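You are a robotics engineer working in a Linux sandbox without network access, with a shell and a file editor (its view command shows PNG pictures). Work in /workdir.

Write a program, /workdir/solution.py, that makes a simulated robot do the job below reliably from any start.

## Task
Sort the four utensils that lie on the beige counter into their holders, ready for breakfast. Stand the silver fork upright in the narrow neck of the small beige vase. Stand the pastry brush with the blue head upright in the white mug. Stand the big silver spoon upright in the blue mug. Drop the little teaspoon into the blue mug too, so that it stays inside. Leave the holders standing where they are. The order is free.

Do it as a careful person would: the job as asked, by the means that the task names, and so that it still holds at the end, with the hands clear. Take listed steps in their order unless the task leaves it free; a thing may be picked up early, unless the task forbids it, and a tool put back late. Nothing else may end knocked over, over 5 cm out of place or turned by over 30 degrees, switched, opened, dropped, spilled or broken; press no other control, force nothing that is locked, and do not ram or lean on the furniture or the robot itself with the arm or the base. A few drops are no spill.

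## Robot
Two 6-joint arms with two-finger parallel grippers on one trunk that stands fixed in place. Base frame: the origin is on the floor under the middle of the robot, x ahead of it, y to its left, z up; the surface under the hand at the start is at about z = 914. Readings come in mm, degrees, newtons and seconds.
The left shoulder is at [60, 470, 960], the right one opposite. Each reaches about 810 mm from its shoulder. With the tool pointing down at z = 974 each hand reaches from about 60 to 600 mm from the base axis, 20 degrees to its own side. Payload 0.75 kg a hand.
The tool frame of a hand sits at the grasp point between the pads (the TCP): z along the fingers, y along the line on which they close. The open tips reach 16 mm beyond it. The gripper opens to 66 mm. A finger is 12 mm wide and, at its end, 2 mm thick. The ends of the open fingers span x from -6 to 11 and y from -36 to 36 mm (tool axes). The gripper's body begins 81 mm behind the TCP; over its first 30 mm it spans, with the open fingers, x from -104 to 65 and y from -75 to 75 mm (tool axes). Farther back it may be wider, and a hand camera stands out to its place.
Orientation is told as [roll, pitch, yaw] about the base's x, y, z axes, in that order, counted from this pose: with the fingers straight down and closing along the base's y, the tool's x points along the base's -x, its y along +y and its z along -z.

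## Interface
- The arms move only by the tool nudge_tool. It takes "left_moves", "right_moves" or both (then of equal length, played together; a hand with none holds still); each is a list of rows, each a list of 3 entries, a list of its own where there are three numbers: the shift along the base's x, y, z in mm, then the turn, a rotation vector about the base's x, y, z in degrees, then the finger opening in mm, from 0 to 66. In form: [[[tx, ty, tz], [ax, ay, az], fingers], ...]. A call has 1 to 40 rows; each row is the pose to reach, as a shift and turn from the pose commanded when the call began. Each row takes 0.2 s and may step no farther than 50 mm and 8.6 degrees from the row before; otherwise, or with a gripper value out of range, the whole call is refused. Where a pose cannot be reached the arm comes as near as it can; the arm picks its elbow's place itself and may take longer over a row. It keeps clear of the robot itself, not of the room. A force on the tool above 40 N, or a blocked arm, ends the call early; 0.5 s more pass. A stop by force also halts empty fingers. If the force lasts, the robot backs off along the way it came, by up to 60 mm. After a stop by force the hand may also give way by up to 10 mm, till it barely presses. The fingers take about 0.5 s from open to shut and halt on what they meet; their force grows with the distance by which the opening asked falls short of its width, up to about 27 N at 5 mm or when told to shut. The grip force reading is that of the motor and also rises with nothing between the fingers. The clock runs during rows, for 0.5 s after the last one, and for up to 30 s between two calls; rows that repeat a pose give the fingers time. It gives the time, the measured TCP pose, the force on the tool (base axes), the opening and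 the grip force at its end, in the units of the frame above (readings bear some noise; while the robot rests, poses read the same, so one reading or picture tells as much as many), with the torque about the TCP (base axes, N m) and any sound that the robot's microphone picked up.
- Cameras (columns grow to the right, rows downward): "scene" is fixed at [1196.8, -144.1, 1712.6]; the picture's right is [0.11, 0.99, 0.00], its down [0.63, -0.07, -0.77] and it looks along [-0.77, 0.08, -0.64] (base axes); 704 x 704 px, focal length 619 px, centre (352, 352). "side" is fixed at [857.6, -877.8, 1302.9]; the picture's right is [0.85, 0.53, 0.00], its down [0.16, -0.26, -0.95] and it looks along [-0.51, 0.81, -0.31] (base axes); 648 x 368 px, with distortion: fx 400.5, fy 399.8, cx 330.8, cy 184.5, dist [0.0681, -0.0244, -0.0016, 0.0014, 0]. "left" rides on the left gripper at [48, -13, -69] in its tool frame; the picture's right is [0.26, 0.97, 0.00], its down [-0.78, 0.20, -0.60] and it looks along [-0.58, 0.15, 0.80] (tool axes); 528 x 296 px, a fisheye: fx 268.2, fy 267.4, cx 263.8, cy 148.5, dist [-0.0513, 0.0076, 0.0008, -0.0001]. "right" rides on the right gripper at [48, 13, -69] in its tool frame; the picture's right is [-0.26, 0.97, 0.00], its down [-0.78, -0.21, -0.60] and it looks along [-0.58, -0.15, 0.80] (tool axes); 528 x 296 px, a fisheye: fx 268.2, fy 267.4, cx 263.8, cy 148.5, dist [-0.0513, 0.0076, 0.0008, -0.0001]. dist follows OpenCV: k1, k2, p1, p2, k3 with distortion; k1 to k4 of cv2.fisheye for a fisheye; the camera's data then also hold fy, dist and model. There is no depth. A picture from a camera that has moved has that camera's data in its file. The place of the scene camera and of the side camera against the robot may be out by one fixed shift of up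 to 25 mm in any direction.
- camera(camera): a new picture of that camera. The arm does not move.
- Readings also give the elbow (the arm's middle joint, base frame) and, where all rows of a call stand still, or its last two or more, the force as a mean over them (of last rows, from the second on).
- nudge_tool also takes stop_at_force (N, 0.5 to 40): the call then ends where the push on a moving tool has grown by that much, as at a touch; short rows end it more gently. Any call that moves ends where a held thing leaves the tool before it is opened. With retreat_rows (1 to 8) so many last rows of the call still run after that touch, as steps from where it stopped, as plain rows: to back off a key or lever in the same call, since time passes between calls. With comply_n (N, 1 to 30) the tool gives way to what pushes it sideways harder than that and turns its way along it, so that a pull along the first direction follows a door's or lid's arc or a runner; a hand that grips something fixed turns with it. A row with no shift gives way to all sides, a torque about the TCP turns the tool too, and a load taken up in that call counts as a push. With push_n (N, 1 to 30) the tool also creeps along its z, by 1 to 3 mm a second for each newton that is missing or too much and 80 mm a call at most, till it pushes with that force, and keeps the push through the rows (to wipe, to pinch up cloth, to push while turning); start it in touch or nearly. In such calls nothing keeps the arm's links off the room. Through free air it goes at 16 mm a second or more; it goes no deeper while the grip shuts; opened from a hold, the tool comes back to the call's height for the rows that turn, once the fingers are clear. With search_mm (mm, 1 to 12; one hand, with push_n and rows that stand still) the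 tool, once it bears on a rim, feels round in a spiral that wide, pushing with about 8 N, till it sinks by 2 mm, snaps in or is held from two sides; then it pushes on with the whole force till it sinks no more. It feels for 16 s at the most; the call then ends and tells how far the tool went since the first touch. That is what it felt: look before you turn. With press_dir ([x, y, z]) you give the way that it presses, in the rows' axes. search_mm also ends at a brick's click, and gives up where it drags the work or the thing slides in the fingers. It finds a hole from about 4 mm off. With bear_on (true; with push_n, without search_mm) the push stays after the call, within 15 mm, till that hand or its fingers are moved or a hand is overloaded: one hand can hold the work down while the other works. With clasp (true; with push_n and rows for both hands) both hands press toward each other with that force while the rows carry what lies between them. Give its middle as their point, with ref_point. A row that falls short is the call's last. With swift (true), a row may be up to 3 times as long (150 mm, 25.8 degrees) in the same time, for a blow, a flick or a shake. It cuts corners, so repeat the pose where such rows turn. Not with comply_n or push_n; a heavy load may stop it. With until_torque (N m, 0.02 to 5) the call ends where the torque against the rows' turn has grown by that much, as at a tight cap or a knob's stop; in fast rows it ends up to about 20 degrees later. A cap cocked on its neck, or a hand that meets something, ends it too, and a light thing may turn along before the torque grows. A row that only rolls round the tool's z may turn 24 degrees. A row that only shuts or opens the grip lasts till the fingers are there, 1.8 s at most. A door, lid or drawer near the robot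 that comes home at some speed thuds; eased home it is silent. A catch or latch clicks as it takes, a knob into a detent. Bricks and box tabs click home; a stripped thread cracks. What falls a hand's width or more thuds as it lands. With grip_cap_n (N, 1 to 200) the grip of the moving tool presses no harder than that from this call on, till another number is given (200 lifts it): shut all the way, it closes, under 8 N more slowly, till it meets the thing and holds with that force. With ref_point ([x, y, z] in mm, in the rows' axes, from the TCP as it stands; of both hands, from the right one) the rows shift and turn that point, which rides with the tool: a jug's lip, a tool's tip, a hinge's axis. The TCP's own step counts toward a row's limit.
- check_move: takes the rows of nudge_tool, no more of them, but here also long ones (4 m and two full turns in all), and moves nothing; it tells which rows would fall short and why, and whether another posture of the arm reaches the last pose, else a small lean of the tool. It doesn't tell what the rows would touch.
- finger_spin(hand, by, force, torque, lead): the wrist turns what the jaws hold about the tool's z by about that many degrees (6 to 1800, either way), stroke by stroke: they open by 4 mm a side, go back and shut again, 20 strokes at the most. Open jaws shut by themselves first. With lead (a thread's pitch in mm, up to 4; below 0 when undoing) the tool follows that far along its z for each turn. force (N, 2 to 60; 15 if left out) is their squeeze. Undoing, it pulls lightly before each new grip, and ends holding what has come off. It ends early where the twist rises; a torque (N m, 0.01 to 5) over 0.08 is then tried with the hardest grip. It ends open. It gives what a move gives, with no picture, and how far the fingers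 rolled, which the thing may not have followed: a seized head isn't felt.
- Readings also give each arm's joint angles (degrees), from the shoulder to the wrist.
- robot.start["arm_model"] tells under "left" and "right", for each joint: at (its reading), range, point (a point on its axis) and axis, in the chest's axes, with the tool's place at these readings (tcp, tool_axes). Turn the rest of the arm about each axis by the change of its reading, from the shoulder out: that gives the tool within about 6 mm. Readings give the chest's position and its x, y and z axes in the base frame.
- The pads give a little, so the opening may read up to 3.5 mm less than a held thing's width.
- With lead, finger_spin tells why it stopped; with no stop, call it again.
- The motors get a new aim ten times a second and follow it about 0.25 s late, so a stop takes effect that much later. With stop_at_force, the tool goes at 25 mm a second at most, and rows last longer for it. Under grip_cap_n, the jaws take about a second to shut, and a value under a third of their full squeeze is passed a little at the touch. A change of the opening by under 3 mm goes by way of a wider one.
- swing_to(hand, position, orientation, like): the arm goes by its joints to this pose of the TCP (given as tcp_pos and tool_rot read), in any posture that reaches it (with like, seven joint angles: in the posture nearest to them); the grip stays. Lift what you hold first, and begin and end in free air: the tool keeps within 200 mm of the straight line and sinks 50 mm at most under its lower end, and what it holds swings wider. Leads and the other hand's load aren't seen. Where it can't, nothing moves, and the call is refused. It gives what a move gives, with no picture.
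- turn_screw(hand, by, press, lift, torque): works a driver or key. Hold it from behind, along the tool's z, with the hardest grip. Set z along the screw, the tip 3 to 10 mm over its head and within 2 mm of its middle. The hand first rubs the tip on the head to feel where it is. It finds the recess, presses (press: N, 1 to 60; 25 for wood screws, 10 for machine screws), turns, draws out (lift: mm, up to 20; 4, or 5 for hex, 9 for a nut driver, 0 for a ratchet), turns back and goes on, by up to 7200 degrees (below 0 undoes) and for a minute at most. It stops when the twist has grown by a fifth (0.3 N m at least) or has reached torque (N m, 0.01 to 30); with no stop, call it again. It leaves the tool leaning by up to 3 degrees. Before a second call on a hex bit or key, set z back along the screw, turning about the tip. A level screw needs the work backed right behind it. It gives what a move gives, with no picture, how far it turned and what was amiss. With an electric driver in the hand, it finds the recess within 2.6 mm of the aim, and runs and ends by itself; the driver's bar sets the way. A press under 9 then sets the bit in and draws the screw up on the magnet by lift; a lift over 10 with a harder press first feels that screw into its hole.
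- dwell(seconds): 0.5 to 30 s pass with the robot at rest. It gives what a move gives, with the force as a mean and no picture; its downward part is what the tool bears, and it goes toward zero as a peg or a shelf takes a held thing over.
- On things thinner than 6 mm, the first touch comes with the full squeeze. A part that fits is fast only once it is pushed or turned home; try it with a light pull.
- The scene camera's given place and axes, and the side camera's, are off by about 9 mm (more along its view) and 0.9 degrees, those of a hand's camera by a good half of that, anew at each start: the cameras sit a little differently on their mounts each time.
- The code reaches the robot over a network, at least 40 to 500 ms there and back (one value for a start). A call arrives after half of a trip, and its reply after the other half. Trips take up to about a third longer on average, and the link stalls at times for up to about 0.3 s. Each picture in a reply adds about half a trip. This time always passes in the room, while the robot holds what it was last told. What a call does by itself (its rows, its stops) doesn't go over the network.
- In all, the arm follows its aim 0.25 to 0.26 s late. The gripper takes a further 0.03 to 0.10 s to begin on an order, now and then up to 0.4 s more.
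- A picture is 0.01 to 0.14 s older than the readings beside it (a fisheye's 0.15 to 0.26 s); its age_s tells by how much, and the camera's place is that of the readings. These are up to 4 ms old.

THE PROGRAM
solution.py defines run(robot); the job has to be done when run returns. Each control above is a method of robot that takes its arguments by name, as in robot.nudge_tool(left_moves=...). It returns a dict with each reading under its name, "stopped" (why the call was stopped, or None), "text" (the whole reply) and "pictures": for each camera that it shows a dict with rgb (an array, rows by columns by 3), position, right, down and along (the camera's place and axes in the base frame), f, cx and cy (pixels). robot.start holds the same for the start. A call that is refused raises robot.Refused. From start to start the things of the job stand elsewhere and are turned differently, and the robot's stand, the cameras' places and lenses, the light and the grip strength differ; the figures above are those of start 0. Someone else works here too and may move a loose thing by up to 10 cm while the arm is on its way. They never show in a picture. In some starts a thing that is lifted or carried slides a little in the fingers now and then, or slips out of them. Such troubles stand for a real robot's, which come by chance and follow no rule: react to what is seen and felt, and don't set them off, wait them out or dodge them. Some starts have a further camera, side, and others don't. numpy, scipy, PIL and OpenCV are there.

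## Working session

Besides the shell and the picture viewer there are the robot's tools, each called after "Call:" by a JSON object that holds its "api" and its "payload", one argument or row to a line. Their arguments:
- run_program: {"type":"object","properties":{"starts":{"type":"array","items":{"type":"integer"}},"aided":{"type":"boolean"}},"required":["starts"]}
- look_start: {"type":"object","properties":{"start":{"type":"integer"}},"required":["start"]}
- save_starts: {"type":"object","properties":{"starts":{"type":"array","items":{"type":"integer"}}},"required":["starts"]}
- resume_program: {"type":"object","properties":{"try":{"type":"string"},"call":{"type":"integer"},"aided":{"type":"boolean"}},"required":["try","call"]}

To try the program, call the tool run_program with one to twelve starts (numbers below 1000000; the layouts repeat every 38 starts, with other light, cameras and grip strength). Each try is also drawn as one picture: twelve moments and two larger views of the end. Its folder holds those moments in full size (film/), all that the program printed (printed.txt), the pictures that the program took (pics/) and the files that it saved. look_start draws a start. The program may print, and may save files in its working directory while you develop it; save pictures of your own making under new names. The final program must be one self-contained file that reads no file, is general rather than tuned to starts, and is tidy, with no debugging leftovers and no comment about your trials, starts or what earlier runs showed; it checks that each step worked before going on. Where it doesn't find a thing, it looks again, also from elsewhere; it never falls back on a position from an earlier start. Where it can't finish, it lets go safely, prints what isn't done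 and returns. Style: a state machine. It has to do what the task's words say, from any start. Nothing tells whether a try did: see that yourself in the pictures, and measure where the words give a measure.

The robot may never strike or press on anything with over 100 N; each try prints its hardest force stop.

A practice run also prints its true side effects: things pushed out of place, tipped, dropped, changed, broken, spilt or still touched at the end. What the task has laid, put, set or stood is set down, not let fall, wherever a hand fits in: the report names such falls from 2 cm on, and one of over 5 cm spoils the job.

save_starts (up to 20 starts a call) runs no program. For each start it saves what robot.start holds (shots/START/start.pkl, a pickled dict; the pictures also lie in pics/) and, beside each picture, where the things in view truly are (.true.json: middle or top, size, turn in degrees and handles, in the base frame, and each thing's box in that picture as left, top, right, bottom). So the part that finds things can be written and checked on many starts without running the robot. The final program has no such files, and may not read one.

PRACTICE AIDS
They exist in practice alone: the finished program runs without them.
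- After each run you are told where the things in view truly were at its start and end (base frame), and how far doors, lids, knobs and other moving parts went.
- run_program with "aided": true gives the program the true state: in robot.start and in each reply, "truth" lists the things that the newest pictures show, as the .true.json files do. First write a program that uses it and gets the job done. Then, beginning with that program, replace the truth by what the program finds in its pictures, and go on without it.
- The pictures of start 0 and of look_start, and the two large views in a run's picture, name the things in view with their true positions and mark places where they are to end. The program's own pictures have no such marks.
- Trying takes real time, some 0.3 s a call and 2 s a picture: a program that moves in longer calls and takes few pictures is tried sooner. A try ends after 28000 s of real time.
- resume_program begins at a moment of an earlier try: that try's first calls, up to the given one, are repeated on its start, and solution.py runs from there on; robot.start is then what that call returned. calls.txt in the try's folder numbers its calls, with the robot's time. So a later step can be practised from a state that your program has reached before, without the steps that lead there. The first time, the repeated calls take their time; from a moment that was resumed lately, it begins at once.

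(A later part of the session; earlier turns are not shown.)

View /workdir/tmp/m.png

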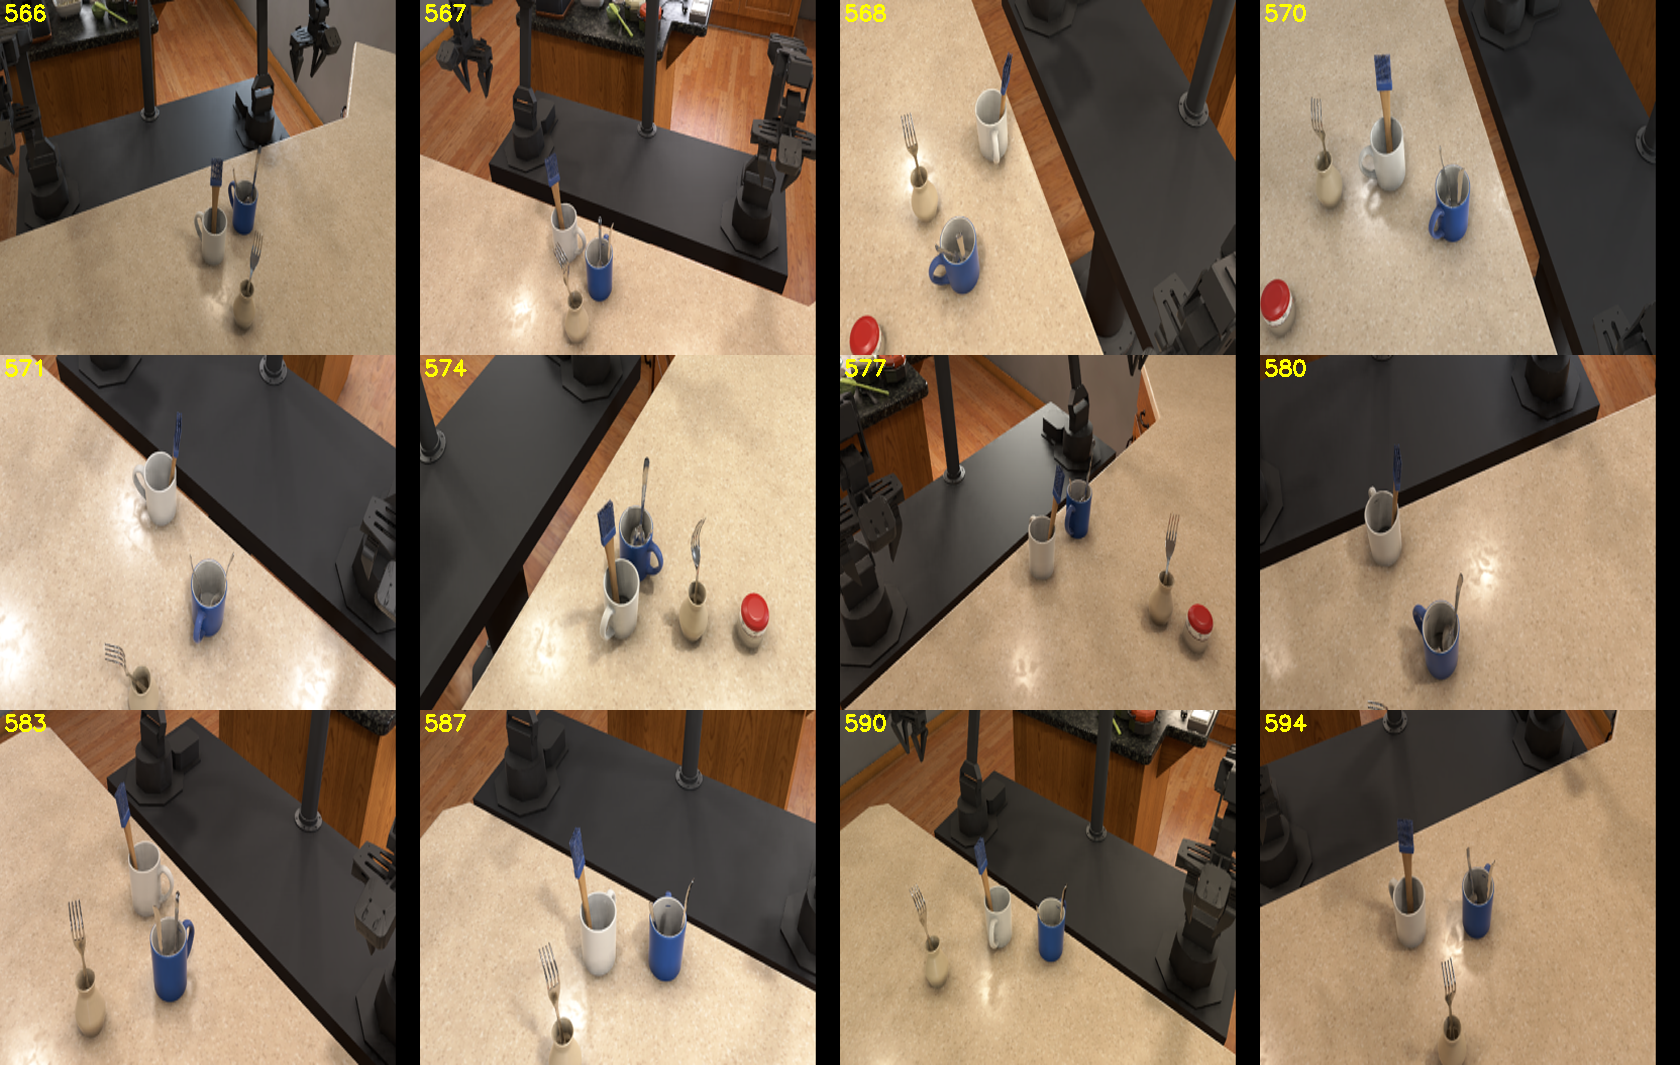

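View /workdir/runs/044_start580/film.png

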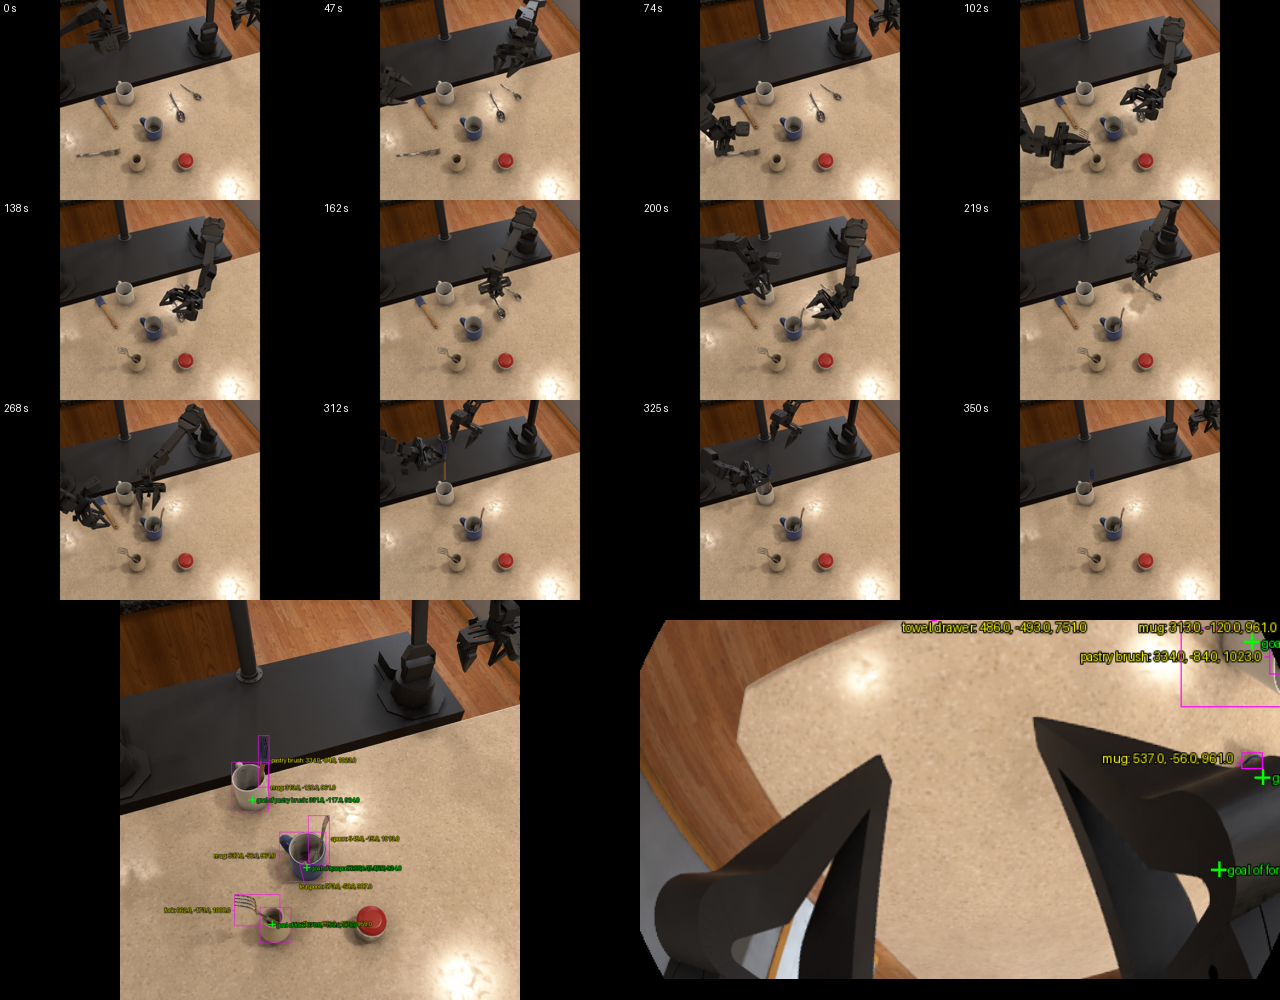

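```bash
cd /workdir && sed -n 1,560p solution.py
```

```text
"""Sorts four utensils from the counter into their holders.

The arms and cameras are first calibrated against the counter's grain. Holders and utensils are found by fitting their
outlines to the pictures. Each utensil is picked by its neck (or handed over, or laid down anew, where one arm can't
do it all), lined up over its holder under the other hand's camera, lowered to the floor and let go.
The class Job at the end is the state machine.
"""
import itertools
from collections import Counter, namedtuple
from dataclasses import dataclass, field, replace

import cv2
import numpy as np
from scipy.optimize import least_squares
from scipy.sparse.csgraph import dijkstra
from scipy.spatial.distance import cdist
from scipy.spatial.transform import Rotation

# Lengths are in mm and angles in degrees, in the robot's base frame.
COUNTER = 914.0
UP = np.array([0.0, 0.0, 1.0])
HANDS = ("left", "right")
OTHER = {"left": "right", "right": "left"}
SIDE = {"left": 1.0, "right": -1.0}


# ------------------------------------------------------------------ geometry

def sind(a):
    return np.sin(np.radians(a))


def cosd(a):
    return np.cos(np.radians(a))


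def norm(v):
    return np.linalg.norm(v, axis=-1)


def unit(v):
    v = np.asarray(v, float)
    return v / (norm(v)[..., None] + 1e-12)


def wrap(a):
    return (a + 180.0) % 360.0 - 180.0


def heading(a):
    """Level unit vector(s) at the angle a from the base's x."""
    a = np.asarray(a, float)
    return np.stack([cosd(a), sind(a), np.zeros_like(a)], -1)


def bearing(v):
    return np.degrees(np.arctan2(v[..., 1], v[..., 0]))


def about(axis, a):
    """Rotation matrix (or a stack of them) about the axis 0, 1 or 2."""
    a = np.asarray(a, float)
    i, j = (axis + 1) % 3, (axis + 2) % 3
    m = np.zeros(a.shape + (3, 3))
    m[..., axis, axis] = 1.0
    m[..., i, i] = m[..., j, j] = cosd(a)
    m[..., j, i] = sind(a)
    m[..., i, j] = -sind(a)
    return m


def choices(*options):
    """All combinations, one row for each kind of option."""
    return np.array(list(itertools.product(*options)), float).T


def turn(vector):
    return Rotation.from_rotvec(vector, degrees=True).as_matrix()


def turn_vector(matrix):
    return Rotation.from_matrix(matrix).as_rotvec(degrees=True)


def frame(z, x_hint):
    """Axes (as columns) with the given z, and x as near to the hint as can be."""
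    z = unit(z)
    y = unit(np.cross(z, x_hint))
    return np.stack([np.cross(y, z), y, np.broadcast_to(z, y.shape)], -1)


class Pose:
    """A place p and axes R, or stacks of them."""

    def __init__(self, p, R):
        self.p, self.R = np.asarray(p, float), np.asarray(R, float)

    def __matmul__(self, other):
        return Pose(self.p + (self.R @ other.p[..., None])[..., 0], self.R @ other.R)

    def __getitem__(self, index):
        return Pose(self.p[index], self.R[index])

    def spread(self):
        """With one more stack axis, so that each pose meets all of another stack."""
        return Pose(self.p[..., None, :], self.R[..., None, :, :])

    def inverse(self):
        back = np.swapaxes(self.R, -1, -2)
        return Pose(-(back @ self.p[..., None])[..., 0], back)

    def apply(self, points):
        return np.asarray(points, float) @ np.swapaxes(self.R, -1, -2) + self.p[..., None, :]

    def point(self, local):
        return self.p + self.R @ np.asarray(local, float)

    def distance(self, other):
        """How far two poses are apart; a degree counts as a mm."""
        return norm(self.p - other.p) + norm(turn_vector(self.R @ other.R.T))

    def shifted(self, shift):
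        return Pose(self.p + shift, self.R)

    def adjusted(self, change):
        """Shifted by change[:3] and turned about its own place by change[3:]."""
        return Pose(self.p + change[:3], turn(change[3:]) @ self.R)


# ---------------------------------------------------------------- kinematics

TOOL_DOWN = np.diag([-1.0, 1.0, -1.0])
TOOL_IN_LINK = np.array([[0.0, 0.0, 1.0], [0.0, 1.0, 0.0], [-1.0, 0.0, 0.0]])
UPPER_ARM = np.array([60.0, 0.0, 300.0])
FOREARM = 300.0
WRIST_TO_TCP = 200.0
SHOULDER = {hand: np.array([60.0, 470.0 * SIDE[hand], 960.0]) for hand in HANDS}


def arm_joints(hand, q):
    """Elbow, wrist and the forearm's axes for joint angles q (waist first)."""
    waist = about(2, q[..., 0])
    elbow = SHOULDER[hand] + waist @ about(1, q[..., 1]) @ UPPER_ARM
    forearm = waist @ about(1, q[..., 1] + q[..., 2] - 90.0)
    return elbow, elbow + FOREARM * forearm[..., 0], forearm


def forward(hand, q):
    _, wrist, forearm = arm_joints(hand, q)
    R = forearm @ about(0, q[..., 3]) @ about(1, q[..., 4]) @ about(0, q[..., 5]) @ TOOL_IN_LINK
    return Pose(wrist + WRIST_TO_TCP * R[..., 2], R)


def inverse(hand, pose):
    """Joint angles with the wrist bent the positive way; out of reach, the arm is straight."""
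    w = pose.p - WRIST_TO_TCP * pose.R[..., 2] - SHOULDER[hand]
    upper, span = norm(UPPER_ARM), norm(w)
    crank = np.degrees(np.arctan2(UPPER_ARM[0], UPPER_ARM[2]))

    def corner(a, b, opposite):
        return np.degrees(np.arccos(np.clip((a * a + b * b - opposite ** 2) / (2 * a * b), -1, 1)))

    waist = bearing(w)
    shoulder = np.degrees(np.arctan2(norm(w[..., :2]), w[..., 2])) - corner(upper, span, FOREARM) - crank
    elbow = 180.0 - corner(upper, FOREARM, span) + crank
    forearm = about(2, waist) @ about(1, shoulder + elbow - 90.0)
    W = np.swapaxes(forearm, -1, -2) @ pose.R @ TOOL_IN_LINK.T
    wrist = np.degrees([np.arctan2(W[..., 1, 0], -W[..., 2, 0]),
                        np.arccos(np.clip(W[..., 0, 0], -1, 1)),
                        np.arctan2(W[..., 0, 1], W[..., 0, 2])])
    return np.stack([waist, shoulder, elbow, *wrist], -1)


def read_pose(reply, hand):
    R = Rotation.from_euler("xyz", reply[f"{hand}_tool_rot"], degrees=True).as_matrix()
    return Pose(reply[f"{hand}_tcp_pos"], R @ TOOL_DOWN)


# ------------------------------------------------------------------- cameras

class View:
    """One picture with the lens and the pose of its camera."""

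    def __init__(self, name, picture):
        self.name = name
        self.rgb = np.ascontiguousarray(picture["rgb"])
        axes = np.column_stack([picture["right"], picture["down"], picture["along"]])
        self.stated = Pose(picture["position"], Rotation.from_matrix(axes).as_matrix())
        self.pose = self.stated
        self.focal = np.array([picture["f"], picture.get("fy", picture["f"])], float)
        self.centre = np.array([picture["cx"], picture["cy"]], float) - 0.5
        self.fisheye = picture["dist"] if picture.get("model") == "fisheye" else None
        self.joints = None
        self.robot = np.zeros((0, 4))
        self.cache = {}

    def stretch(self, angle):
        return np.polyval([*self.fisheye[::-1], 1.0], angle * angle)

    def project(self, points, pose=None):
        pose = pose or self.pose
        v = (np.asarray(points, float) - pose.p) @ pose.R
        if self.fisheye is None:
            flat = v[..., :2] / np.maximum(v[..., 2:], 1e-3)
        else:
            radius = np.hypot(v[..., 0], v[..., 1]) + 1e-9
            angle = np.arctan2(radius, v[..., 2])
            flat = v[..., :2] * (angle * self.stretch(np.minimum(angle, 1.5)) / radius)[..., None]
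        return flat * self.focal + self.centre

    def rays(self, pixels):
        """Unit rays in the camera's own axes."""
        flat = (np.asarray(pixels, float) - self.centre) / self.focal
        if self.fisheye is None:
            return unit(np.concatenate([flat, np.ones_like(flat[..., :1])], -1))
        angle = radius = norm(flat)[..., None] + 1e-9
        for _ in range(8):
            angle = radius / self.stretch(angle)
        return np.concatenate([flat * np.sin(angle) / radius, np.cos(angle)], -1)


def hit_level(pose, rays, height=COUNTER):
    d = rays @ pose.R.T
    return pose.p + d * ((height - pose.p[2]) / np.minimum(d[..., 2:], -1e-3))


def sample(image, pixels, how=cv2.INTER_LINEAR):
    """Image values at pixel places of any shape; zero outside the picture."""
    flat = np.clip(pixels.reshape(-1, 2), -1e4, 1e4).astype(np.float32)
    count = len(flat)
    flat = np.resize(flat, (-(-count // 512), 512, 2))
    values = cv2.remap(image, flat, None, how)
    return values.reshape((-1,) + image.shape[2:])[:count].reshape(pixels.shape[:-1] + image.shape[2:])


def blur(image, sigma):
    return cv2.GaussianBlur(image, (0, 0), sigma)


def grow(mask, radius):
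    disc = cv2.getStructuringElement(cv2.MORPH_ELLIPSE, (2 * radius + 1,) * 2)
    return cv2.dilate(mask.astype(np.uint8), disc) > 0


class Chart:
    """A level grid over the counter, on which pictures are laid out as if seen from above."""

    def __init__(self, step, low=(220.0, -780.0), high=(940.0, 780.0)):
        self.step, self.low = step, np.array(low, float)
        axes = [np.arange(a, b, step) for a, b in zip(low, high)]
        self.xy = np.stack(np.meshgrid(*axes, indexing="ij"), -1)
        self.shape = self.xy.shape[:2]

    def points(self, height=COUNTER):
        return np.concatenate([self.xy, np.full(self.shape + (1,), height)], -1)


# --------------------------------------------------------------- calibration

SPECKLE_CHART = Chart(1.25)
PATCH = 20
SCENE_DOUBT = [20.0, 20.0, 20.0, 1.0, 1.0, 1.0]
JOINT_DOUBT = [1.5, 0.5, 0.5, 4.0, 3.0, 4.0]
MOUNT_DOUBT = [5.0, 5.0, 5.0, 0.5, 0.5, 0.5]
Posture = namedtuple("Posture", "name joints")


def speckle(view, pose):
    """The counter's fine grain as the view shows it from above, and where it shows it."""
    rgb = view.rgb.astype(np.float32)
    light = rgb.mean(2)
    plain = (light > 0.55 * np.percentile(light, 80)) & (rgb.min(2) < 250) & (rgb[..., 2] > 0.45 * rgb[..., 0])
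    plain = ~grow(~np.pad(plain, 1), 2)[1:-1, 1:-1]
    points = SPECKLE_CHART.points()
    pixels = view.project(points, pose)
    smear = norm(points - pose.p) ** 2 / abs(pose.p[2] - COUNTER) / view.focal[0]
    mask = (sample(plain.astype(np.uint8), pixels, cv2.INTER_NEAREST) * (smear < 3.5)).astype(np.float32)
    grey = sample(np.log(rgb + 8) @ np.float32([0.2, 0.35, 0.45]), pixels, cv2.INTER_CUBIC)

    def smooth(image, sigma):
        return blur(image * mask, sigma) / (blur(mask, sigma) + 1e-4)

    grain = smooth(grey, 0.9) - smooth(grey, 3.0)
    grain /= np.sqrt(smooth(grain * grain, 8.0)) + 1e-3
    return np.clip(grain, -2.5, 2.5) * mask, mask


def match_patches(seen, reference, reach):
    """Where patches of one grain map lie in another: two arrays of counter places."""
    (grain, mask), (known, known_mask) = seen, reference
    cover = cv2.blur(mask * known_mask, (2 * PATCH, 2 * PATCH))
    pairs = []
    for i, j in itertools.product(*(range(PATCH, n - PATCH, 24) for n in grain.shape)):
        if cover[i, j] < 0.6:
            continue
        top, left = max(0, i - PATCH - reach), max(0, j - PATCH - reach)
        fit = cv2.matchTemplate(known[top:i + PATCH + reach, left:j + PATCH + reach],
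                                grain[i - PATCH:i + PATCH, j - PATCH:j + PATCH], cv2.TM_CCORR)
        a, b = np.unravel_index(fit.argmax(), fit.shape)
        if 0 < a < fit.shape[0] - 1 and 0 < b < fit.shape[1] - 1 and fit[a, b] > 0.2 * 4 * PATCH ** 2:
            di, dj = ((lo - hi) / (2 * (lo - 2 * mid + hi) - 1e-6)
                      for lo, mid, hi in (fit[a - 1:a + 2, b], fit[a, b - 1:b + 2]))
            pairs.append([[i, j], [top + PATCH + a + di, left + PATCH + b + dj]])
    pairs = SPECKLE_CHART.low + SPECKLE_CHART.step * np.reshape(pairs, (-1, 2, 2))
    return pairs[:, 0], pairs[:, 1]


def on_counter(xy):
    return np.concatenate([xy, np.full(xy.shape[:-1] + (1,), COUNTER)], -1)


class Calibration:
    """Errors of the joints, of the hand cameras' mounts and of the scene camera's pose.

    They are fitted so that the counter's grain lies at the same places in all pictures.
    """

    def __init__(self, start):
        self.doubt = np.array(SCENE_DOUBT + 2 * (JOINT_DOUBT + MOUNT_DOUBT))
        self.errors = np.zeros(len(self.doubt))
        self.mount = {hand: read_pose(start, hand).inverse() @ View(hand, start["pictures"][hand]).stated
                      for hand in HANDS}
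        self.scene = self.reference = self.reference_pose = None
        self.ties = []

    def arm_errors(self, hand, errors=None):
        """The joints' offsets and the mount's error."""
        return (self.errors if errors is None else errors)[6:].reshape(2, 2, 6)[HANDS.index(hand)]

    def offsets(self, hand):
        return self.arm_errors(hand)[0]

    def camera_on_tool(self, hand, errors=None):
        return self.mount[hand].adjusted(self.arm_errors(hand, errors)[1])

    def camera_pose(self, view, errors=None):
        errors = self.errors if errors is None else errors
        if view.name not in HANDS:
            return view.stated.adjusted(errors[:6])
        q = view.joints + self.arm_errors(view.name, errors)[0]
        return forward(view.name, q) @ self.camera_on_tool(view.name, errors)

    def set_reference(self, scene):
        self.scene, self.reference_pose = scene, self.camera_pose(scene)
        self.reference = speckle(scene, self.reference_pose)

    def register(self, view, reaches):
        """Pairs of rays, of a hand's view and of the scene camera, that meet on the counter."""
        guess = pose = self.camera_pose(view)
        for reach in reaches:
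            here, there = match_patches(speckle(view, pose), self.reference, reach)
            if len(here) < 6:
                return None
            _, agree = cv2.estimateAffine2D(here.astype(np.float32), there.astype(np.float32),
                                            ransacReprojThreshold=3.0, maxIters=5000)
            agree = agree.ravel() > 0
            rays, there = unit(on_counter(here[agree]) - pose.p) @ pose.R, on_counter(there[agree])

            def misfit(change):
                miss = hit_level(guess.adjusted(change), rays) - there
                return np.r_[miss[:, :2].ravel(), change / [30, 30, 30, 5, 5, 5]]

            begin = np.r_[pose.p - guess.p, turn_vector(pose.R @ guess.R.T)]
            pose = guess.adjusted(least_squares(misfit, begin, loss="soft_l1").x)
        good = norm(hit_level(pose, rays) - there) < 1.5
        if good.sum() < 12:
            return None
        return rays[good], unit(there[good] - self.reference_pose.p) @ self.reference_pose.R

    def learn(self, view):
        """Take a hand camera's picture into the fit; False if it shows too little counter."""
        pairs = self.register(view, (48, 10, 4))
        if pairs is None:
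            return False
        keep = np.linspace(0, len(pairs[0]) - 1, min(len(pairs[0]), 30)).astype(int)
        self.ties.append((Posture(view.name, view.joints), pairs[0][keep], pairs[1][keep]))

        def misfit(errors):
            scene = self.camera_pose(self.scene, errors)
            miss = np.concatenate([hit_level(self.camera_pose(seen, errors), rays) - hit_level(scene, scene_rays)
                                   for seen, rays, scene_rays in self.ties])[:, :2].ravel() / 1.5
            return np.r_[miss / (1 + (miss / 2) ** 2) ** 0.25, errors / self.doubt]

        self.errors = least_squares(misfit, self.errors, method="lm", x_scale=self.doubt, max_nfev=300).x
        self.set_reference(self.scene)
        return True


# -------------------------------------------------------------------- shapes

def ring(radius, height=0.0, count=24):
    return radius * heading(np.linspace(0, 360, count + 1)) + height * UP


def pieces(line, step):
    """Cuts a line of points into even pieces: their two ends, as an array (2, n, 3)."""
    run = np.r_[0, np.cumsum(norm(np.diff(line, axis=0)))]
    cuts = np.linspace(0, run[-1], max(2, round(run[-1] / step) + 1))
    points = np.stack([np.interp(cuts, run, line[:, k]) for k in range(3)], -1)
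    return np.stack([points[:-1], points[1:]])


class Holder:
    """A round thing that stands on the counter.

    Its rim has the radii `lips`, its profile lists (height, radius), and posts (radius, height) enclose it.
    Inside, it has a floor of some thickness, and `depth` above that floor it is `bore` in radius.
    """

    def __init__(self, height, lips, profile, posts, floor=0.0, depth=0.0, bore=0.0):
        self.height, self.lips, self.posts = height, lips, posts
        self.floor, self.depth, self.bore = floor, depth, bore
        self.profile = np.array(profile, float)
        self.radius = self.profile[:, 1].max()
        self.rim = np.concatenate([pieces(ring(radius, self.height, 48), 7.0) for radius in lips], 1)
        self.body = np.concatenate([ring(radius, height) for height, radius in profile])

    def outline(self, view, place):
        """Pieces of the rim and of the body's silhouette, about the foot's middle."""
        hull = cv2.convexHull(view.project(place + self.body).astype(np.float32), returnPoints=False).ravel()
        sides = pieces(self.body[np.r_[hull, hull[0]]], 7.0)
        return np.concatenate([self.rim, sides[:, sides[..., 2].max(0) < self.profile[-1, 0] - 1]], 1)


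class Utensil:
    """A flat thing with its foot (the end that goes in first) at the origin, its length along x and its face toward z.

    Its sections list (distance from the foot, half width, height when it lies face up, depth of the bowl).
    It is held at the distance `neck`, and can rest on the counter rolled about its length by one of `rests`.
    Its stances in the holder list (lean, roll, cost), see `leaning`.
    """

    def __init__(self, sections, thickness, neck, rests, holder, stances):
        self.sections, self.thickness, self.rests = np.array(sections, float), thickness, np.array(rests, float)
        self.neck, self.holder, self.stances = neck, holder, stances
        s, width, height, belly = self.sections.T
        self.length, edge = s[-1], np.c_[s, width, height]
        self.edge = pieces(np.concatenate([edge, edge[::-1] * [1, -1, 1], edge[:1]]), 6.0)
        self.belly = np.interp(self.edge[..., 0], s, belly)
        self.skin = np.concatenate([self.edge[0], self.spine(s) - belly[:, None] * UP])
        stations = np.linspace(5, self.length - 8, 14)
        self.balls = np.c_[self.spine(stations), np.clip(self.half_width(stations), 5, 16)]

    def spine(self, s):
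        s = np.asarray(s, float)
        return np.stack([s, np.zeros_like(s), np.interp(s, self.sections[:, 0], self.sections[:, 2])], -1)

    def half_width(self, s):
        return np.interp(s, self.sections[:, 0], self.sections[:, 1])

    def outline(self, view, pose):
        """Pieces of the silhouette, in the utensil's own axes."""
        _, aside, up = (view.pose.p - pose.point(self.spine(self.length / 2))) @ pose.R
        s, y, z = np.moveaxis(self.edge, -1, 0)
        lift = -np.sign(y.sum(0) * aside * up)
        wide, deep = abs(y * up) + 1e-6, self.belly * abs(aside) * (lift < 0)
        both = np.hypot(wide, deep)
        return np.stack([s, y * wide / both, z + lift * self.thickness / 2 - self.belly * deep / both], -1)


FORK = np.array([(0, 3, 1.5, 0), (5, 5.3, 1.5, 0), (25, 5.3, 1.8, 0), (60, 4, 6, 0), (95, 2.4, 11.5, 0),
                 (112, 2.7, 12.5, 0), (123, 5.5, 11, 0), (134, 10.5, 7.5, 0), (147, 12.5, 3, 0), (161, 12.5, 3, 0),
                 (178, 12, 10, 0), (195, 11, 21, 0)])
BRUSH = np.array([(0, 3, 4, 0), (3, 7, 4, 0), (9, 8.2, 4, 0), (60, 7.3, 4.5, 0), (90, 7.7, 4.5, 0), (120, 9.5, 4.5, 0),
                  (147, 13, 5, 0), (147.1, 17, 5.5, 0), (206, 17.5, 5.5, 0)])
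SPOON = np.array([(0, 3.3, 14.5, 0), (6, 11, 14.5, 5), (17, 16.5, 14, 10), (32, 19.3, 13.5, 12), (46, 17, 13.5, 10),
                  (55, 12, 14.5, 6), (61, 4.7, 15.5, 1), (68, 2.5, 18, 0), (89, 2.4, 15.5, 0), (129, 4.2, 7, 0),
                  (164, 5, 1.8, 0), (184, 5.5, 1.5, 0), (189, 2.5, 1.5, 0)])
UTENSILS = {
    "fork": Utensil(FORK, 2.5, 106.0, (0, 180, 100, -100), "vase", [(7, 0, 0), (7, 180, 0.5), (7, 90, 2), (7, 270, 2)]),
    "brush": Utensil(BRUSH, 8.0, 124.0, (0, 90), "white mug", [(7, 0, 0), (7, 180, 0), (7, 90, 0.5), (7, 270, 0.5)]),
    "spoon": Utensil(SPOON, 2.5, 130.0, (0, 180), "blue mug", [(14, 0, 0), (9, 180, 10)]),
    "teaspoon": Utensil(0.74 * SPOON, 2.0, 103.0, (0, 180), "blue mug",
                        [(15, 0, 0), (13, 90, 1), (13, 180, 1), (13, 270, 1)]),
}
MUG = Holder(95.0, (34.5, 38.0), [(0, 34), (5, 37.5), (95, 38)], [(39, 95)], 6.0, 89.0, 34.0)
HANDLE = np.array([(46, 0, 80, 9), (62, 0, 75, 9), (70, 0, 58, 9), (66, 0, 40, 9), (50, 0, 24, 9)], float)
HOLDERS = {
    "timer": Holder(50.0, (30.0,), [(0, 27), (5, 30), (50, 30)], [(32, 63)]),
    "blue mug": MUG,
    "white mug": MUG,
    "vase": Holder(91.0, (17.0, 19.0), [(0, 20), (8, 26.5), (17, 30), (27, 31.3), (42, 28), (58, 22), (70, 16)],
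                   [(31, 55), (20, 91)], 4.5, 72.0, 12.5),
}


def leaning(name, place, stance, gap=0.0, rise=0.0):
    """Poses of a utensil that leans in its holder, `gap` from the wall and with its foot `rise` over the floor.

    A stance is (azimuth of the lean, lean, roll); at a roll of 0 the utensil's face is toward the wall.
    """
    shape = UTENSILS[name]
    holder, (azimuth, lean, roll) = HOLDERS[shape.holder], stance[:3]
    foot = shape.spine(0.0)
    R = about(1, lean) @ about(2, roll) @ frame(shape.spine(holder.depth) - foot, UP).T
    out, aside, up = np.moveaxis((shape.skin - foot) @ np.swapaxes(R, -1, -2), -1, 0)
    wall = np.sqrt(np.maximum(holder.bore ** 2 - aside ** 2, 0)) + 2 * np.maximum(up - max(holder.depth - rise, 30), 0)
    shift = (wall - out).min(-1) - shape.thickness / 2 - gap
    R = about(2, azimuth) @ R
    return Pose(place + (holder.floor + rise) * UP + shift[..., None] * heading(azimuth) - R @ foot, R)


# The robot as balls (x, y, z, radius) in the tool's axes; a finger's y counts from its pad.
FINGER = np.array([(0, 1, 12, 4)] + [(side * x, y, z, radius) for side in (-1, 1) for x, y, z, radius in
                                     [(4, 3, 2, 5), (8, 6, -12, 7), (12, 9, -30, 10), (17, 12, -55, 14)]], float)
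PALM = np.array([(x, y, -93, 16) for x in (-9, 9) for y in range(-62, 63, 31)]
                + [(55, 0, -85, 21), (36, 0, -97, 14), (-100, 0, -118, 28), (-78, 0, -130, 28), (-45, 0, -125, 24),
                   (0, 0, -128, 38), (0, 0, -165, 42), (0, 0, -200, 42)], float)
LINK_STEPS = np.linspace(0.0, 0.85, 6)[:, None]


def hand_balls(opening):
    finger = FINGER + [0, opening / 2, 0, 0]
    return np.concatenate([finger, finger * [1, -1, 1, 1], PALM])


def placed(pose, balls):
    centres = pose.apply(balls[:, :3])
    return np.concatenate([centres, np.broadcast_to(balls[:, 3:], centres.shape[:-1] + (1,))], -1)


def arm_balls(hand, q):
    elbow, wrist, _ = arm_joints(hand, q)
    elbow, wrist = elbow[..., None, :], wrist[..., None, :]
    centres = np.concatenate([elbow + LINK_STEPS * (wrist - elbow),
                              elbow + LINK_STEPS[1:] * (SHOULDER[hand] - elbow)], -2)
    return np.concatenate([centres, np.full(centres.shape[:-1] + (1,), 38.0)], -1)


def robot_balls(hand, q, balls_on_tool):
    return np.concatenate([placed(forward(hand, q), balls_on_tool), arm_balls(hand, q)], -2)


# --------------------------------------------------------------------- sight

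LIGHT_AND_TINT = np.float32([[0.33, -1.0], [0.34, 0.0], [0.33, 1.0]])
CHANCE = 0.15
STEPS = np.array(list(itertools.product(np.linspace(-1, 1, 5), repeat=3)))


def edge_field(rgb, sigma, mask=None):
    """Doubled direction of the picture's edges; about 1 long on a clear edge of any contrast."""
    layers = blur(np.log(rgb.astype(np.float32) + 25) @ LIGHT_AND_TINT, sigma)
    slope = cv2.Scharr(layers, -1, 1, 0) + 1j * cv2.Scharr(layers, -1, 0, 1)
    doubled, power = (slope ** 2).sum(2), (abs(slope) ** 2).sum(2)
    grain = np.median(power if mask is None else power[mask])
    doubled = doubled / (blur(power, 2.5 * sigma) + 6 * grain + 1e-6)
    return np.dstack([doubled.real, doubled.imag]).astype(np.float32)


def own_fingers(view):
    light = view.rgb.max(2)
    dark = (light < 0.45 * np.percentile(light, 90)) & (view.rgb[..., 2] < 1.35 * view.rgb[..., 0] + 8.0)
    dark = grow(~grow(~dark, 4), 4)
    _, parts = cv2.connectedComponents(dark.astype(np.uint8))
    return grow(np.isin(parts, parts[-1]) & dark, 4)


def cover(view, solids):
    """How far each pixel sees before the robot or one of the convex solids is in the way."""
```

Call:
{"api": "run_program", "payload": {
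  "starts": [610,611,613,614,616,617,619,620,622,623,624,626]
}}

```text
start 610: the program ran to its end; ended at 521 s after 221 calls; force stops 0; side effects: none; picture: runs/045_start610/film.png
truly, at the start (base frame, mm): spoon middle [643.0, 269.0, 923.0], turned 164.0 degrees; mug middle [493.0, 98.0, 961.0], turned -67.0 degrees; fork middle [429.0, -290.0, 925.0], turned -110.0 degrees; small vase middle [615.0, 122.0, 959.0], turned 148.0 degrees; pastry brush middle [609.0, -154.0, 920.0], turned 169.0 degrees; mug middle [422.0, -61.0, 961.0], turned 162.0 degrees; teaspoon middle [487.0, 350.0, 921.0], turned -118.0 degrees
truly, at the end (base frame, mm): spoon middle [493.0, 144.0, 1013.0], turned -106.0 degrees; mug middle [493.0, 98.0, 961.0], turned -67.0 degrees; fork middle [625.0, 106.0, 1008.0], turned -61.0 degrees; small vase middle [615.0, 122.0, 959.0], turned 148.0 degrees; pastry brush middle [438.0, -34.0, 1023.0], turned 90.0 degrees; mug middle [422.0, -61.0, 961.0], turned 162.0 degrees; teaspoon middle [507.0, 100.0, 987.0], turned 171.0 degrees
truly, parts that move: dial turns from 0 (shut) to 355 (open) degrees: 0 at the start, 0 to 0 on the way, 0 at the end; utensil drawer slides from 0 (shut) to 380 (open) mm: 0 at the start, 0 to 0 on the way, 0 at the end; towel drawer slides from 0 (shut) to 380 (open) mm: 0 at the start, 0 to 0 on the way, 0 at the end; cutlery drawer slides from 0 (shut) to 380 (open) mm: 0 at the start, 0 to 0 on the way, 0 at the end

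start 611: the program ran to its end; ended at 562 s after 238 calls; force stops 0; side effects: none; picture: runs/045_start611/film.png
truly, at the start (base frame, mm): spoon middle [583.0, 214.0, 923.0], turned 101.0 degrees; mug middle [407.0, 141.0, 961.0], turned 122.0 degrees; fork middle [430.0, -285.0, 925.0], turned -179.0 degrees; small vase middle [580.0, 58.0, 959.0], turned -95.0 degrees; pastry brush middle [513.0, -177.0, 920.0], turned -156.0 degrees; mug middle [438.0, -20.0, 961.0], turned -18.0 degrees; teaspoon middle [337.0, 328.0, 921.0], turned -28.0 degrees
truly, at the end (base frame, mm): spoon middle [388.0, 121.0, 1013.0], turned -13.0 degrees; mug middle [407.0, 141.0, 961.0], turned 123.0 degrees; fork middle [569.0, 44.0, 1010.0], turned -158.0 degrees; small vase middle [580.0, 58.0, 959.0], turned -95.0 degrees; pastry brush middle [410.0, 15.0, 1024.0], turned 102.0 degrees; mug middle [438.0, -20.0, 961.0], turned -18.0 degrees; teaspoon middle [283.0, 348.0, 918.0], turned 16.0 degrees; cutlery drawer middle [486.0, 472.0, 751.0], slid to 0.0 (shut 0.0, open 380.0)
truly, parts that move: dial turns from 0 (shut) to 355 (open) degrees: 0 at the start, 0 to 0 on the way, 0 at the end; utensil drawer slides from 0 (shut) to 380 (open) mm: 0 at the start, 0 to 0 on the way, 0 at the end; cutlery drawer slides from 0 (shut) to 380 (open) mm: 0 at the start, 0 to 0 on the way, 0 at the end
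Interrupted in grasp: stopped in row 9 (left hand): the held thing left the tool; the commanded pose is now the measured one
Not done: the teaspoon is not seen in the blue mug.

start 613: the program ran to its end; ended at 380 s after 187 calls; force stops 0; side effects: none; picture: runs/045_start613/film.png
truly, at the start (base frame, mm): spoon middle [427.0, 148.0, 923.0], turned 5.0 degrees; mug middle [447.0, 64.0, 961.0], turned -1.0 degrees; fork middle [449.0, -303.0, 925.0], turned 45.0 degrees; small vase middle [617.0, 21.0, 959.0], turned -6.0 degrees; pastry brush middle [438.0, -170.0, 920.0], turned 0.0 degrees; mug middle [394.0, -71.0, 961.0], turned 94.0 degrees; teaspoon middle [439.0, 351.0, 921.0], turned -58.0 degrees
truly, at the end (base frame, mm): spoon middle [426.0, 94.0, 1013.0], turned -89.0 degrees; mug middle [447.0, 64.0, 961.0], turned -1.0 degrees; fork middle [630.0, 13.0, 1011.0], turned -36.0 degrees; small vase middle [617.0, 21.0, 959.0], turned -6.0 degrees; pastry brush middle [364.0, -77.0, 1023.0], turned 158.0 degrees; mug middle [394.0, -71.0, 961.0], turned 94.0 degrees; teaspoon middle [451.0, 52.0, 986.0], turned 175.0 degrees
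truly, parts that move: dial turns from 0 (shut) to 355 (open) degrees: 0 at the start, 0 to 0 on the way, 0 at the end; utensil drawer slides from 0 (shut) to 380 (open) mm: 0 at the start, 0 to 0 on the way, 0 at the end; cutlery drawer slides from 0 (shut) to 380 (open) mm: 0 at the start, 0 to 0 on the way, 0 at the end

start 614: the program ran to its end; ended at 365 s after 186 calls; force stops 0; side effects: none; picture: runs/045_start614/film.png
truly, at the start (base frame, mm): spoon middle [450.0, 183.0, 923.0], turned 0.0 degrees; mug middle [425.0, 104.0, 961.0], turned -173.0 degrees; fork middle [368.0, -300.0, 925.0], turned 87.0 degrees; small vase middle [536.0, -53.0, 959.0], turned -50.0 degrees; pastry brush middle [458.0, -292.0, 920.0], turned 80.0 degrees; mug middle [364.0, -25.0, 961.0], turned -147.0 degrees; teaspoon middle [406.0, 293.0, 921.0], turned 53.0 degrees
truly, at the end (base frame, mm): spoon middle [439.0, 136.0, 1014.0], turned -81.0 degrees; mug middle [425.0, 104.0, 961.0], turned -173.0 degrees; fork middle [538.0, -71.0, 1016.0], turned -111.0 degrees; small vase middle [536.0, -53.0, 959.0], turned -50.0 degrees; pastry brush middle [391.0, -46.0, 1023.0], turned -69.0 degrees; mug middle [364.0, -25.0, 961.0], turned -147.0 degrees; teaspoon middle [467.0, 99.0, 986.0], turned -174.0 degrees
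truly, parts that move: dial turns from 0 (shut) to 355 (open) degrees: 0 at the start, 0 to 0 on the way, 0 at the end; utensil drawer slides from 0 (shut) to 380 (open) mm: 0 at the start, 0 to 0 on the way, 0 at the end

start 616: the program ran to its end; ended at 481 s after 241 calls; force stops 0; side effects: none; picture: runs/045_start616/film.png
truly, at the start (base frame, mm): spoon middle [594.0, 186.0, 923.0], turned 3.0 degrees; mug middle [412.0, 96.0, 961.0], turned -173.0 degrees; fork middle [417.0, -257.0, 925.0], turned -54.0 degrees; small vase middle [590.0, -2.0, 959.0], turned 46.0 degrees; pastry brush middle [500.0, -134.0, 920.0], turned 0.0 degrees; mug middle [447.0, -54.0, 961.0], turned 8.0 degrees; teaspoon middle [476.0, 349.0, 921.0], turned -60.0 degrees
truly, at the end (base frame, mm): spoon middle [447.0, 123.0, 1011.0], turned -107.0 degrees; mug middle [412.0, 96.0, 961.0], turned -173.0 degrees; fork middle [575.0, -4.0, 1010.0], turned 171.0 degrees; small vase middle [591.0, -5.0, 959.0], turned 50.0 degrees; pastry brush middle [398.0, -47.0, 1024.0], turned 179.0 degrees; mug middle [447.0, -54.0, 961.0], turned 8.0 degrees; teaspoon middle [405.0, 84.0, 989.0], turned 35.0 degrees
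truly, parts that move: dial turns from 0 (shut) to 355 (open) degrees: 0 at the start, 0 to 0 on the way, 0 at the end; utensil drawer slides from 0 (shut) to 380 (open) mm: 0 at the start, 0 to 0 on the way, 0 at the end; towel drawer slides from 0 (shut) to 380 (open) mm: 0 at the start, 0 to 0 on the way, 0 at the end
Interrupted in grasp: stopped in row 9 (left hand): the held thing left the tool; the commanded pose is now the measured one

start 617: the program ran to its end; ended at 413 s after 202 calls; force stops 0; side effects: none; picture: runs/045_start617/film.png
truly, at the start (base frame, mm): spoon middle [604.0, 272.0, 923.0], turned 6.0 degrees; mug middle [515.0, 147.0, 961.0], turned 172.0 degrees; fork middle [557.0, -291.0, 925.0], turned 61.0 degrees; small vase middle [674.0, 134.0, 959.0], turned -59.0 degrees; pastry brush middle [457.0, -51.0, 920.0], turned 174.0 degrees; mug middle [541.0, 40.0, 961.0], turned 180.0 degrees; teaspoon middle [606.0, 470.0, 921.0], turned 28.0 degrees
truly, at the end (base frame, mm): spoon middle [538.0, 174.0, 1013.0], turned -98.0 degrees; mug middle [515.0, 147.0, 961.0], turned 172.0 degrees; fork middle [664.0, 146.0, 1010.0], turned 134.0 degrees; small vase middle [674.0, 134.0, 959.0], turned -59.0 degrees; pastry brush middle [550.0, 8.0, 1023.0], turned -97.0 degrees; mug middle [541.0, 40.0, 961.0], turned 180.0 degrees; teaspoon middle [514.0, 125.0, 988.0], turned 42.0 degrees; cutlery drawer middle [436.0, 572.0, 751.0], slid to 0.0 (shut 0.0, open 380.0)
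truly, parts that move: dial turns from 0 (shut) to 355 (open) degrees: 0 at the start, 0 to 0 on the way, 0 at the end; cutlery drawer slides from 0 (shut) to 380 (open) mm: 0 at the start, 0 to 0 on the way, 0 at the end

start 619: the program ran to its end; ended at 479 s after 217 calls; force stops 0; side effects: none; picture: runs/045_start619/film.png
truly, at the start (base frame, mm): spoon middle [500.0, 264.0, 923.0], turned 0.0 degrees; mug middle [469.0, 184.0, 961.0], turned 2.0 degrees; fork middle [527.0, -242.0, 925.0], turned -69.0 degrees; small vase middle [685.0, 151.0, 959.0], turned -172.0 degrees; pastry brush middle [513.0, -84.0, 920.0], turned -3.0 degrees; mug middle [379.0, 21.0, 961.0], turned -73.0 degrees; teaspoon middle [418.0, 389.0, 921.0], turned -28.0 degrees
truly, at the end (base frame, mm): spoon middle [512.0, 138.0, 1014.0], turned -100.0 degrees; mug middle [526.0, 107.0, 961.0], turned -1.0 degrees; fork middle [680.0, 166.0, 1010.0], turned 106.0 degrees; small vase middle [685.0, 151.0, 959.0], turned -172.0 degrees; pastry brush middle [341.0, 31.0, 1023.0], turned -167.0 degrees; mug middle [379.0, 21.0, 961.0], turned -73.0 degrees; teaspoon middle [525.0, 88.0, 987.0], turned 157.0 degrees
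truly, parts that move: dial turns from 0 (shut) to 355 (open) degrees: 0 at the start, 0 to 0 on the way, 0 at the end; utensil drawer slides from 0 (shut) to 380 (open) mm: 0 at the start, 0 to 0 on the way, 0 at the end; cutlery drawer slides from 0 (shut) to 380 (open) mm: 0 at the start, 0 to 0 on the way, 0 at the end

start 620: the program ran to its end; ended at 458 s after 204 calls; force stops 0; side effects: none; picture: runs/045_start620/film.png
truly, at the start (base frame, mm): spoon middle [501.0, 164.0, 923.0], turned 0.0 degrees; mug middle [363.0, 74.0, 961.0], turned -170.0 degrees; fork middle [488.0, -375.0, 925.0], turned -85.0 degrees; small vase middle [520.0, 15.0, 959.0], turned 109.0 degrees; pastry brush middle [393.0, -201.0, 920.0], turned 25.0 degrees; mug middle [394.0, -45.0, 961.0], turned -163.0 degrees; teaspoon middle [482.0, 300.0, 921.0], turned -144.0 degrees
truly, at the end (base frame, mm): spoon middle [391.0, 105.0, 1013.0], turned -113.0 degrees; mug middle [363.0, 74.0, 961.0], turned -170.0 degrees; fork middle [516.0, -4.0, 1014.0], turned -122.0 degrees; small vase middle [520.0, 15.0, 959.0], turned 109.0 degrees; pastry brush middle [421.0, -73.0, 1021.0], turned -64.0 degrees; mug middle [394.0, -45.0, 961.0], turned -163.0 degrees; teaspoon middle [357.0, 63.0, 989.0], turned 36.0 degrees
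truly, parts that move: dial turns from 0 (shut) to 355 (open) degrees: 0 at the start, 0 to 0 on the way, 0 at the end; utensil drawer slides from 0 (shut) to 380 (open) mm: 0 at the start, 0 to 0 on the way, 0 at the end; cutlery drawer slides from 0 (shut) to 380 (open) mm: 0 at the start, 0 to 0 on the way, 0 at the end

start 622: the program ran to its end; ended at 401 s after 194 calls; force stops 0; side effects: none; picture: runs/045_start622/film.png
truly, at the start (base frame, mm): spoon middle [466.0, 139.0, 923.0], turned 179.0 degrees; mug middle [408.0, 37.0, 961.0], turned 136.0 degrees; fork middle [404.0, -304.0, 925.0], turned -48.0 degrees; small vase middle [577.0, 14.0, 959.0], turned -114.0 degrees; pastry brush middle [418.0, -170.0, 920.0], turned 0.0 degrees; mug middle [441.0, -92.0, 961.0], turned 7.0 degrees; teaspoon middle [490.0, 226.0, 921.0], turned 176.0 degrees
truly, at the end (base frame, mm): spoon middle [393.0, 14.0, 1012.0], turned 12.0 degrees; mug middle [408.0, 37.0, 961.0], turned 136.0 degrees; fork middle [571.0, -4.0, 1008.0], turned -106.0 degrees; small vase middle [577.0, 14.0, 959.0], turned -114.0 degrees; pastry brush middle [414.0, -63.0, 1024.0], turned 101.0 degrees; mug middle [441.0, -92.0, 961.0], turned 7.0 degrees; teaspoon middle [438.0, 46.0, 988.0], turned -119.0 degrees
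truly, parts that move: dial turns from 0 (shut) to 355 (open) degrees: 0 at the start, 0 to 0 on the way, 0 at the end; utensil drawer slides from 0 (shut) to 380 (open) mm: 0 at the start, 0 to 0 on the way, 0 at the end

start 623: the program ran to its end; ended at 395 s after 195 calls; force stops 0; side effects: none; picture: runs/045_start623/film.png
truly, at the start (base frame, mm): spoon middle [543.0, 187.0, 923.0], turned 162.0 degrees; mug middle [366.0, 130.0, 961.0], turned 69.0 degrees; fork middle [576.0, -278.0, 925.0], turned -107.0 degrees; small vase middle [555.0, 27.0, 959.0], turned -37.0 degrees; pastry brush middle [413.0, -224.0, 920.0], turned 14.0 degrees; mug middle [410.0, -87.0, 961.0], turned 172.0 degrees; teaspoon middle [463.0, 351.0, 921.0], turned -55.0 degrees
truly, at the end (base frame, mm): spoon middle [330.0, 111.0, 1014.0], turned 6.0 degrees; mug middle [366.0, 130.0, 961.0], turned 69.0 degrees; fork middle [535.0, 27.0, 1014.0], turned -156.0 degrees; small vase middle [555.0, 27.0, 959.0], turned -37.0 degrees; pastry brush middle [434.0, -121.0, 1023.0], turned -68.0 degrees; mug middle [410.0, -87.0, 961.0], turned 172.0 degrees; teaspoon middle [377.0, 135.0, 988.0], turned -132.0 degrees
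truly, parts that move: dial turns from 0 (shut) to 355 (open) degrees: 0 at the start, 0 to 0 on the way, 0 at the end; utensil drawer slides from 0 (shut) to 380 (open) mm: 0 at the start, 0 to 0 on the way, 0 at the end; cutlery drawer slides from 0 (shut) to 380 (open) mm: 0 at the start, 0 to 0 on the way, 0 at the end

start 624: the program ran to its end; ended at 398 s after 198 calls; force stops 0; side effects: none; picture: runs/045_start624/film.png
truly, at the start (base frame, mm): spoon middle [476.0, 75.0, 923.0], turned -163.0 degrees; mug middle [462.0, -25.0, 961.0], turned 180.0 degrees; fork middle [435.0, -424.0, 925.0], turned 176.0 degrees; small vase middle [609.0, -128.0, 959.0], turned 175.0 degrees; pastry brush middle [410.0, -258.0, 920.0], turned 11.0 degrees; mug middle [497.0, -134.0, 961.0], turned 172.0 degrees; teaspoon middle [508.0, 244.0, 921.0], turned 87.0 degrees
truly, at the end (base frame, mm): spoon middle [481.0, 5.0, 1013.0], turned -93.0 degrees; mug middle [462.0, -25.0, 961.0], turned 180.0 degrees; fork middle [604.0, -147.0, 1008.0], turned -104.0 degrees; small vase middle [609.0, -128.0, 959.0], turned 175.0 degrees; pastry brush middle [517.0, -170.0, 1023.0], turned -85.0 degrees; mug middle [497.0, -134.0, 961.0], turned 172.0 degrees; teaspoon middle [504.0, -31.0, 987.0], turned -163.0 degrees
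truly, parts that move: dial turns from 0 (shut) to 355 (open) degrees: 0 at the start, 0 to 0 on the way, 0 at the end; utensil drawer slides from 0 (shut) to 380 (open) mm: 0 at the start, 0 to 0 on the way, 0 at the end; cutlery drawer slides from 0 (shut) to 380 (open) mm: 0 at the start, 0 to 0 on the way, 0 at the end

start 626: the program ran to its end; ended at 533 s after 265 calls; force stops 0; side effects: none; picture: runs/045_start626/film.png
truly, at the start (base frame, mm): spoon middle [414.0, 192.0, 923.0], turned -175.0 degrees; mug middle [520.0, 101.0, 961.0], turned -13.0 degrees; fork middle [509.0, -311.0, 925.0], turned 130.0 degrees; small vase middle [604.0, -13.0, 959.0], turned -7.0 degrees; pastry brush middle [624.0, -151.0, 920.0], turned -162.0 degrees; mug middle [388.0, -119.0, 961.0], turned -124.0 degrees; teaspoon middle [551.0, 335.0, 921.0], turned 133.0 degrees
truly, at the end (base frame, mm): spoon middle [426.0, 38.0, 1013.0], turned -2.0 degrees; mug middle [474.0, 32.0, 961.0], turned -15.0 degrees; fork middle [599.0, -31.0, 1008.0], turned -109.0 degrees; small vase middle [604.0, -13.0, 959.0], turned -7.0 degrees; pastry brush middle [381.0, -76.0, 1023.0], turned 113.0 degrees; mug middle [388.0, -119.0, 961.0], turned -124.0 degrees; teaspoon middle [472.0, 58.0, 987.0], turned -119.0 degrees
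truly, parts that move: dial turns from 0 (shut) to 355 (open) degrees: 0 at the start, 0 to 0 on the way, 0 at the end; utensil drawer slides from 0 (shut) to 380 (open) mm: 0 at the start, 0 to 0 on the way, 0 at the end; towel drawer slides from 0 (shut) to 380 (open) mm: 0 at the start, 0 to 0 on the way, 0 at the end
Interrupted in grasp: stopped in row 9 (left hand): the held thing left the tool; the commanded pose is now the measured one
Interrupted in grasp: stopped in row 1 (left hand): the held thing left the tool; the commanded pose is now the measured one
```

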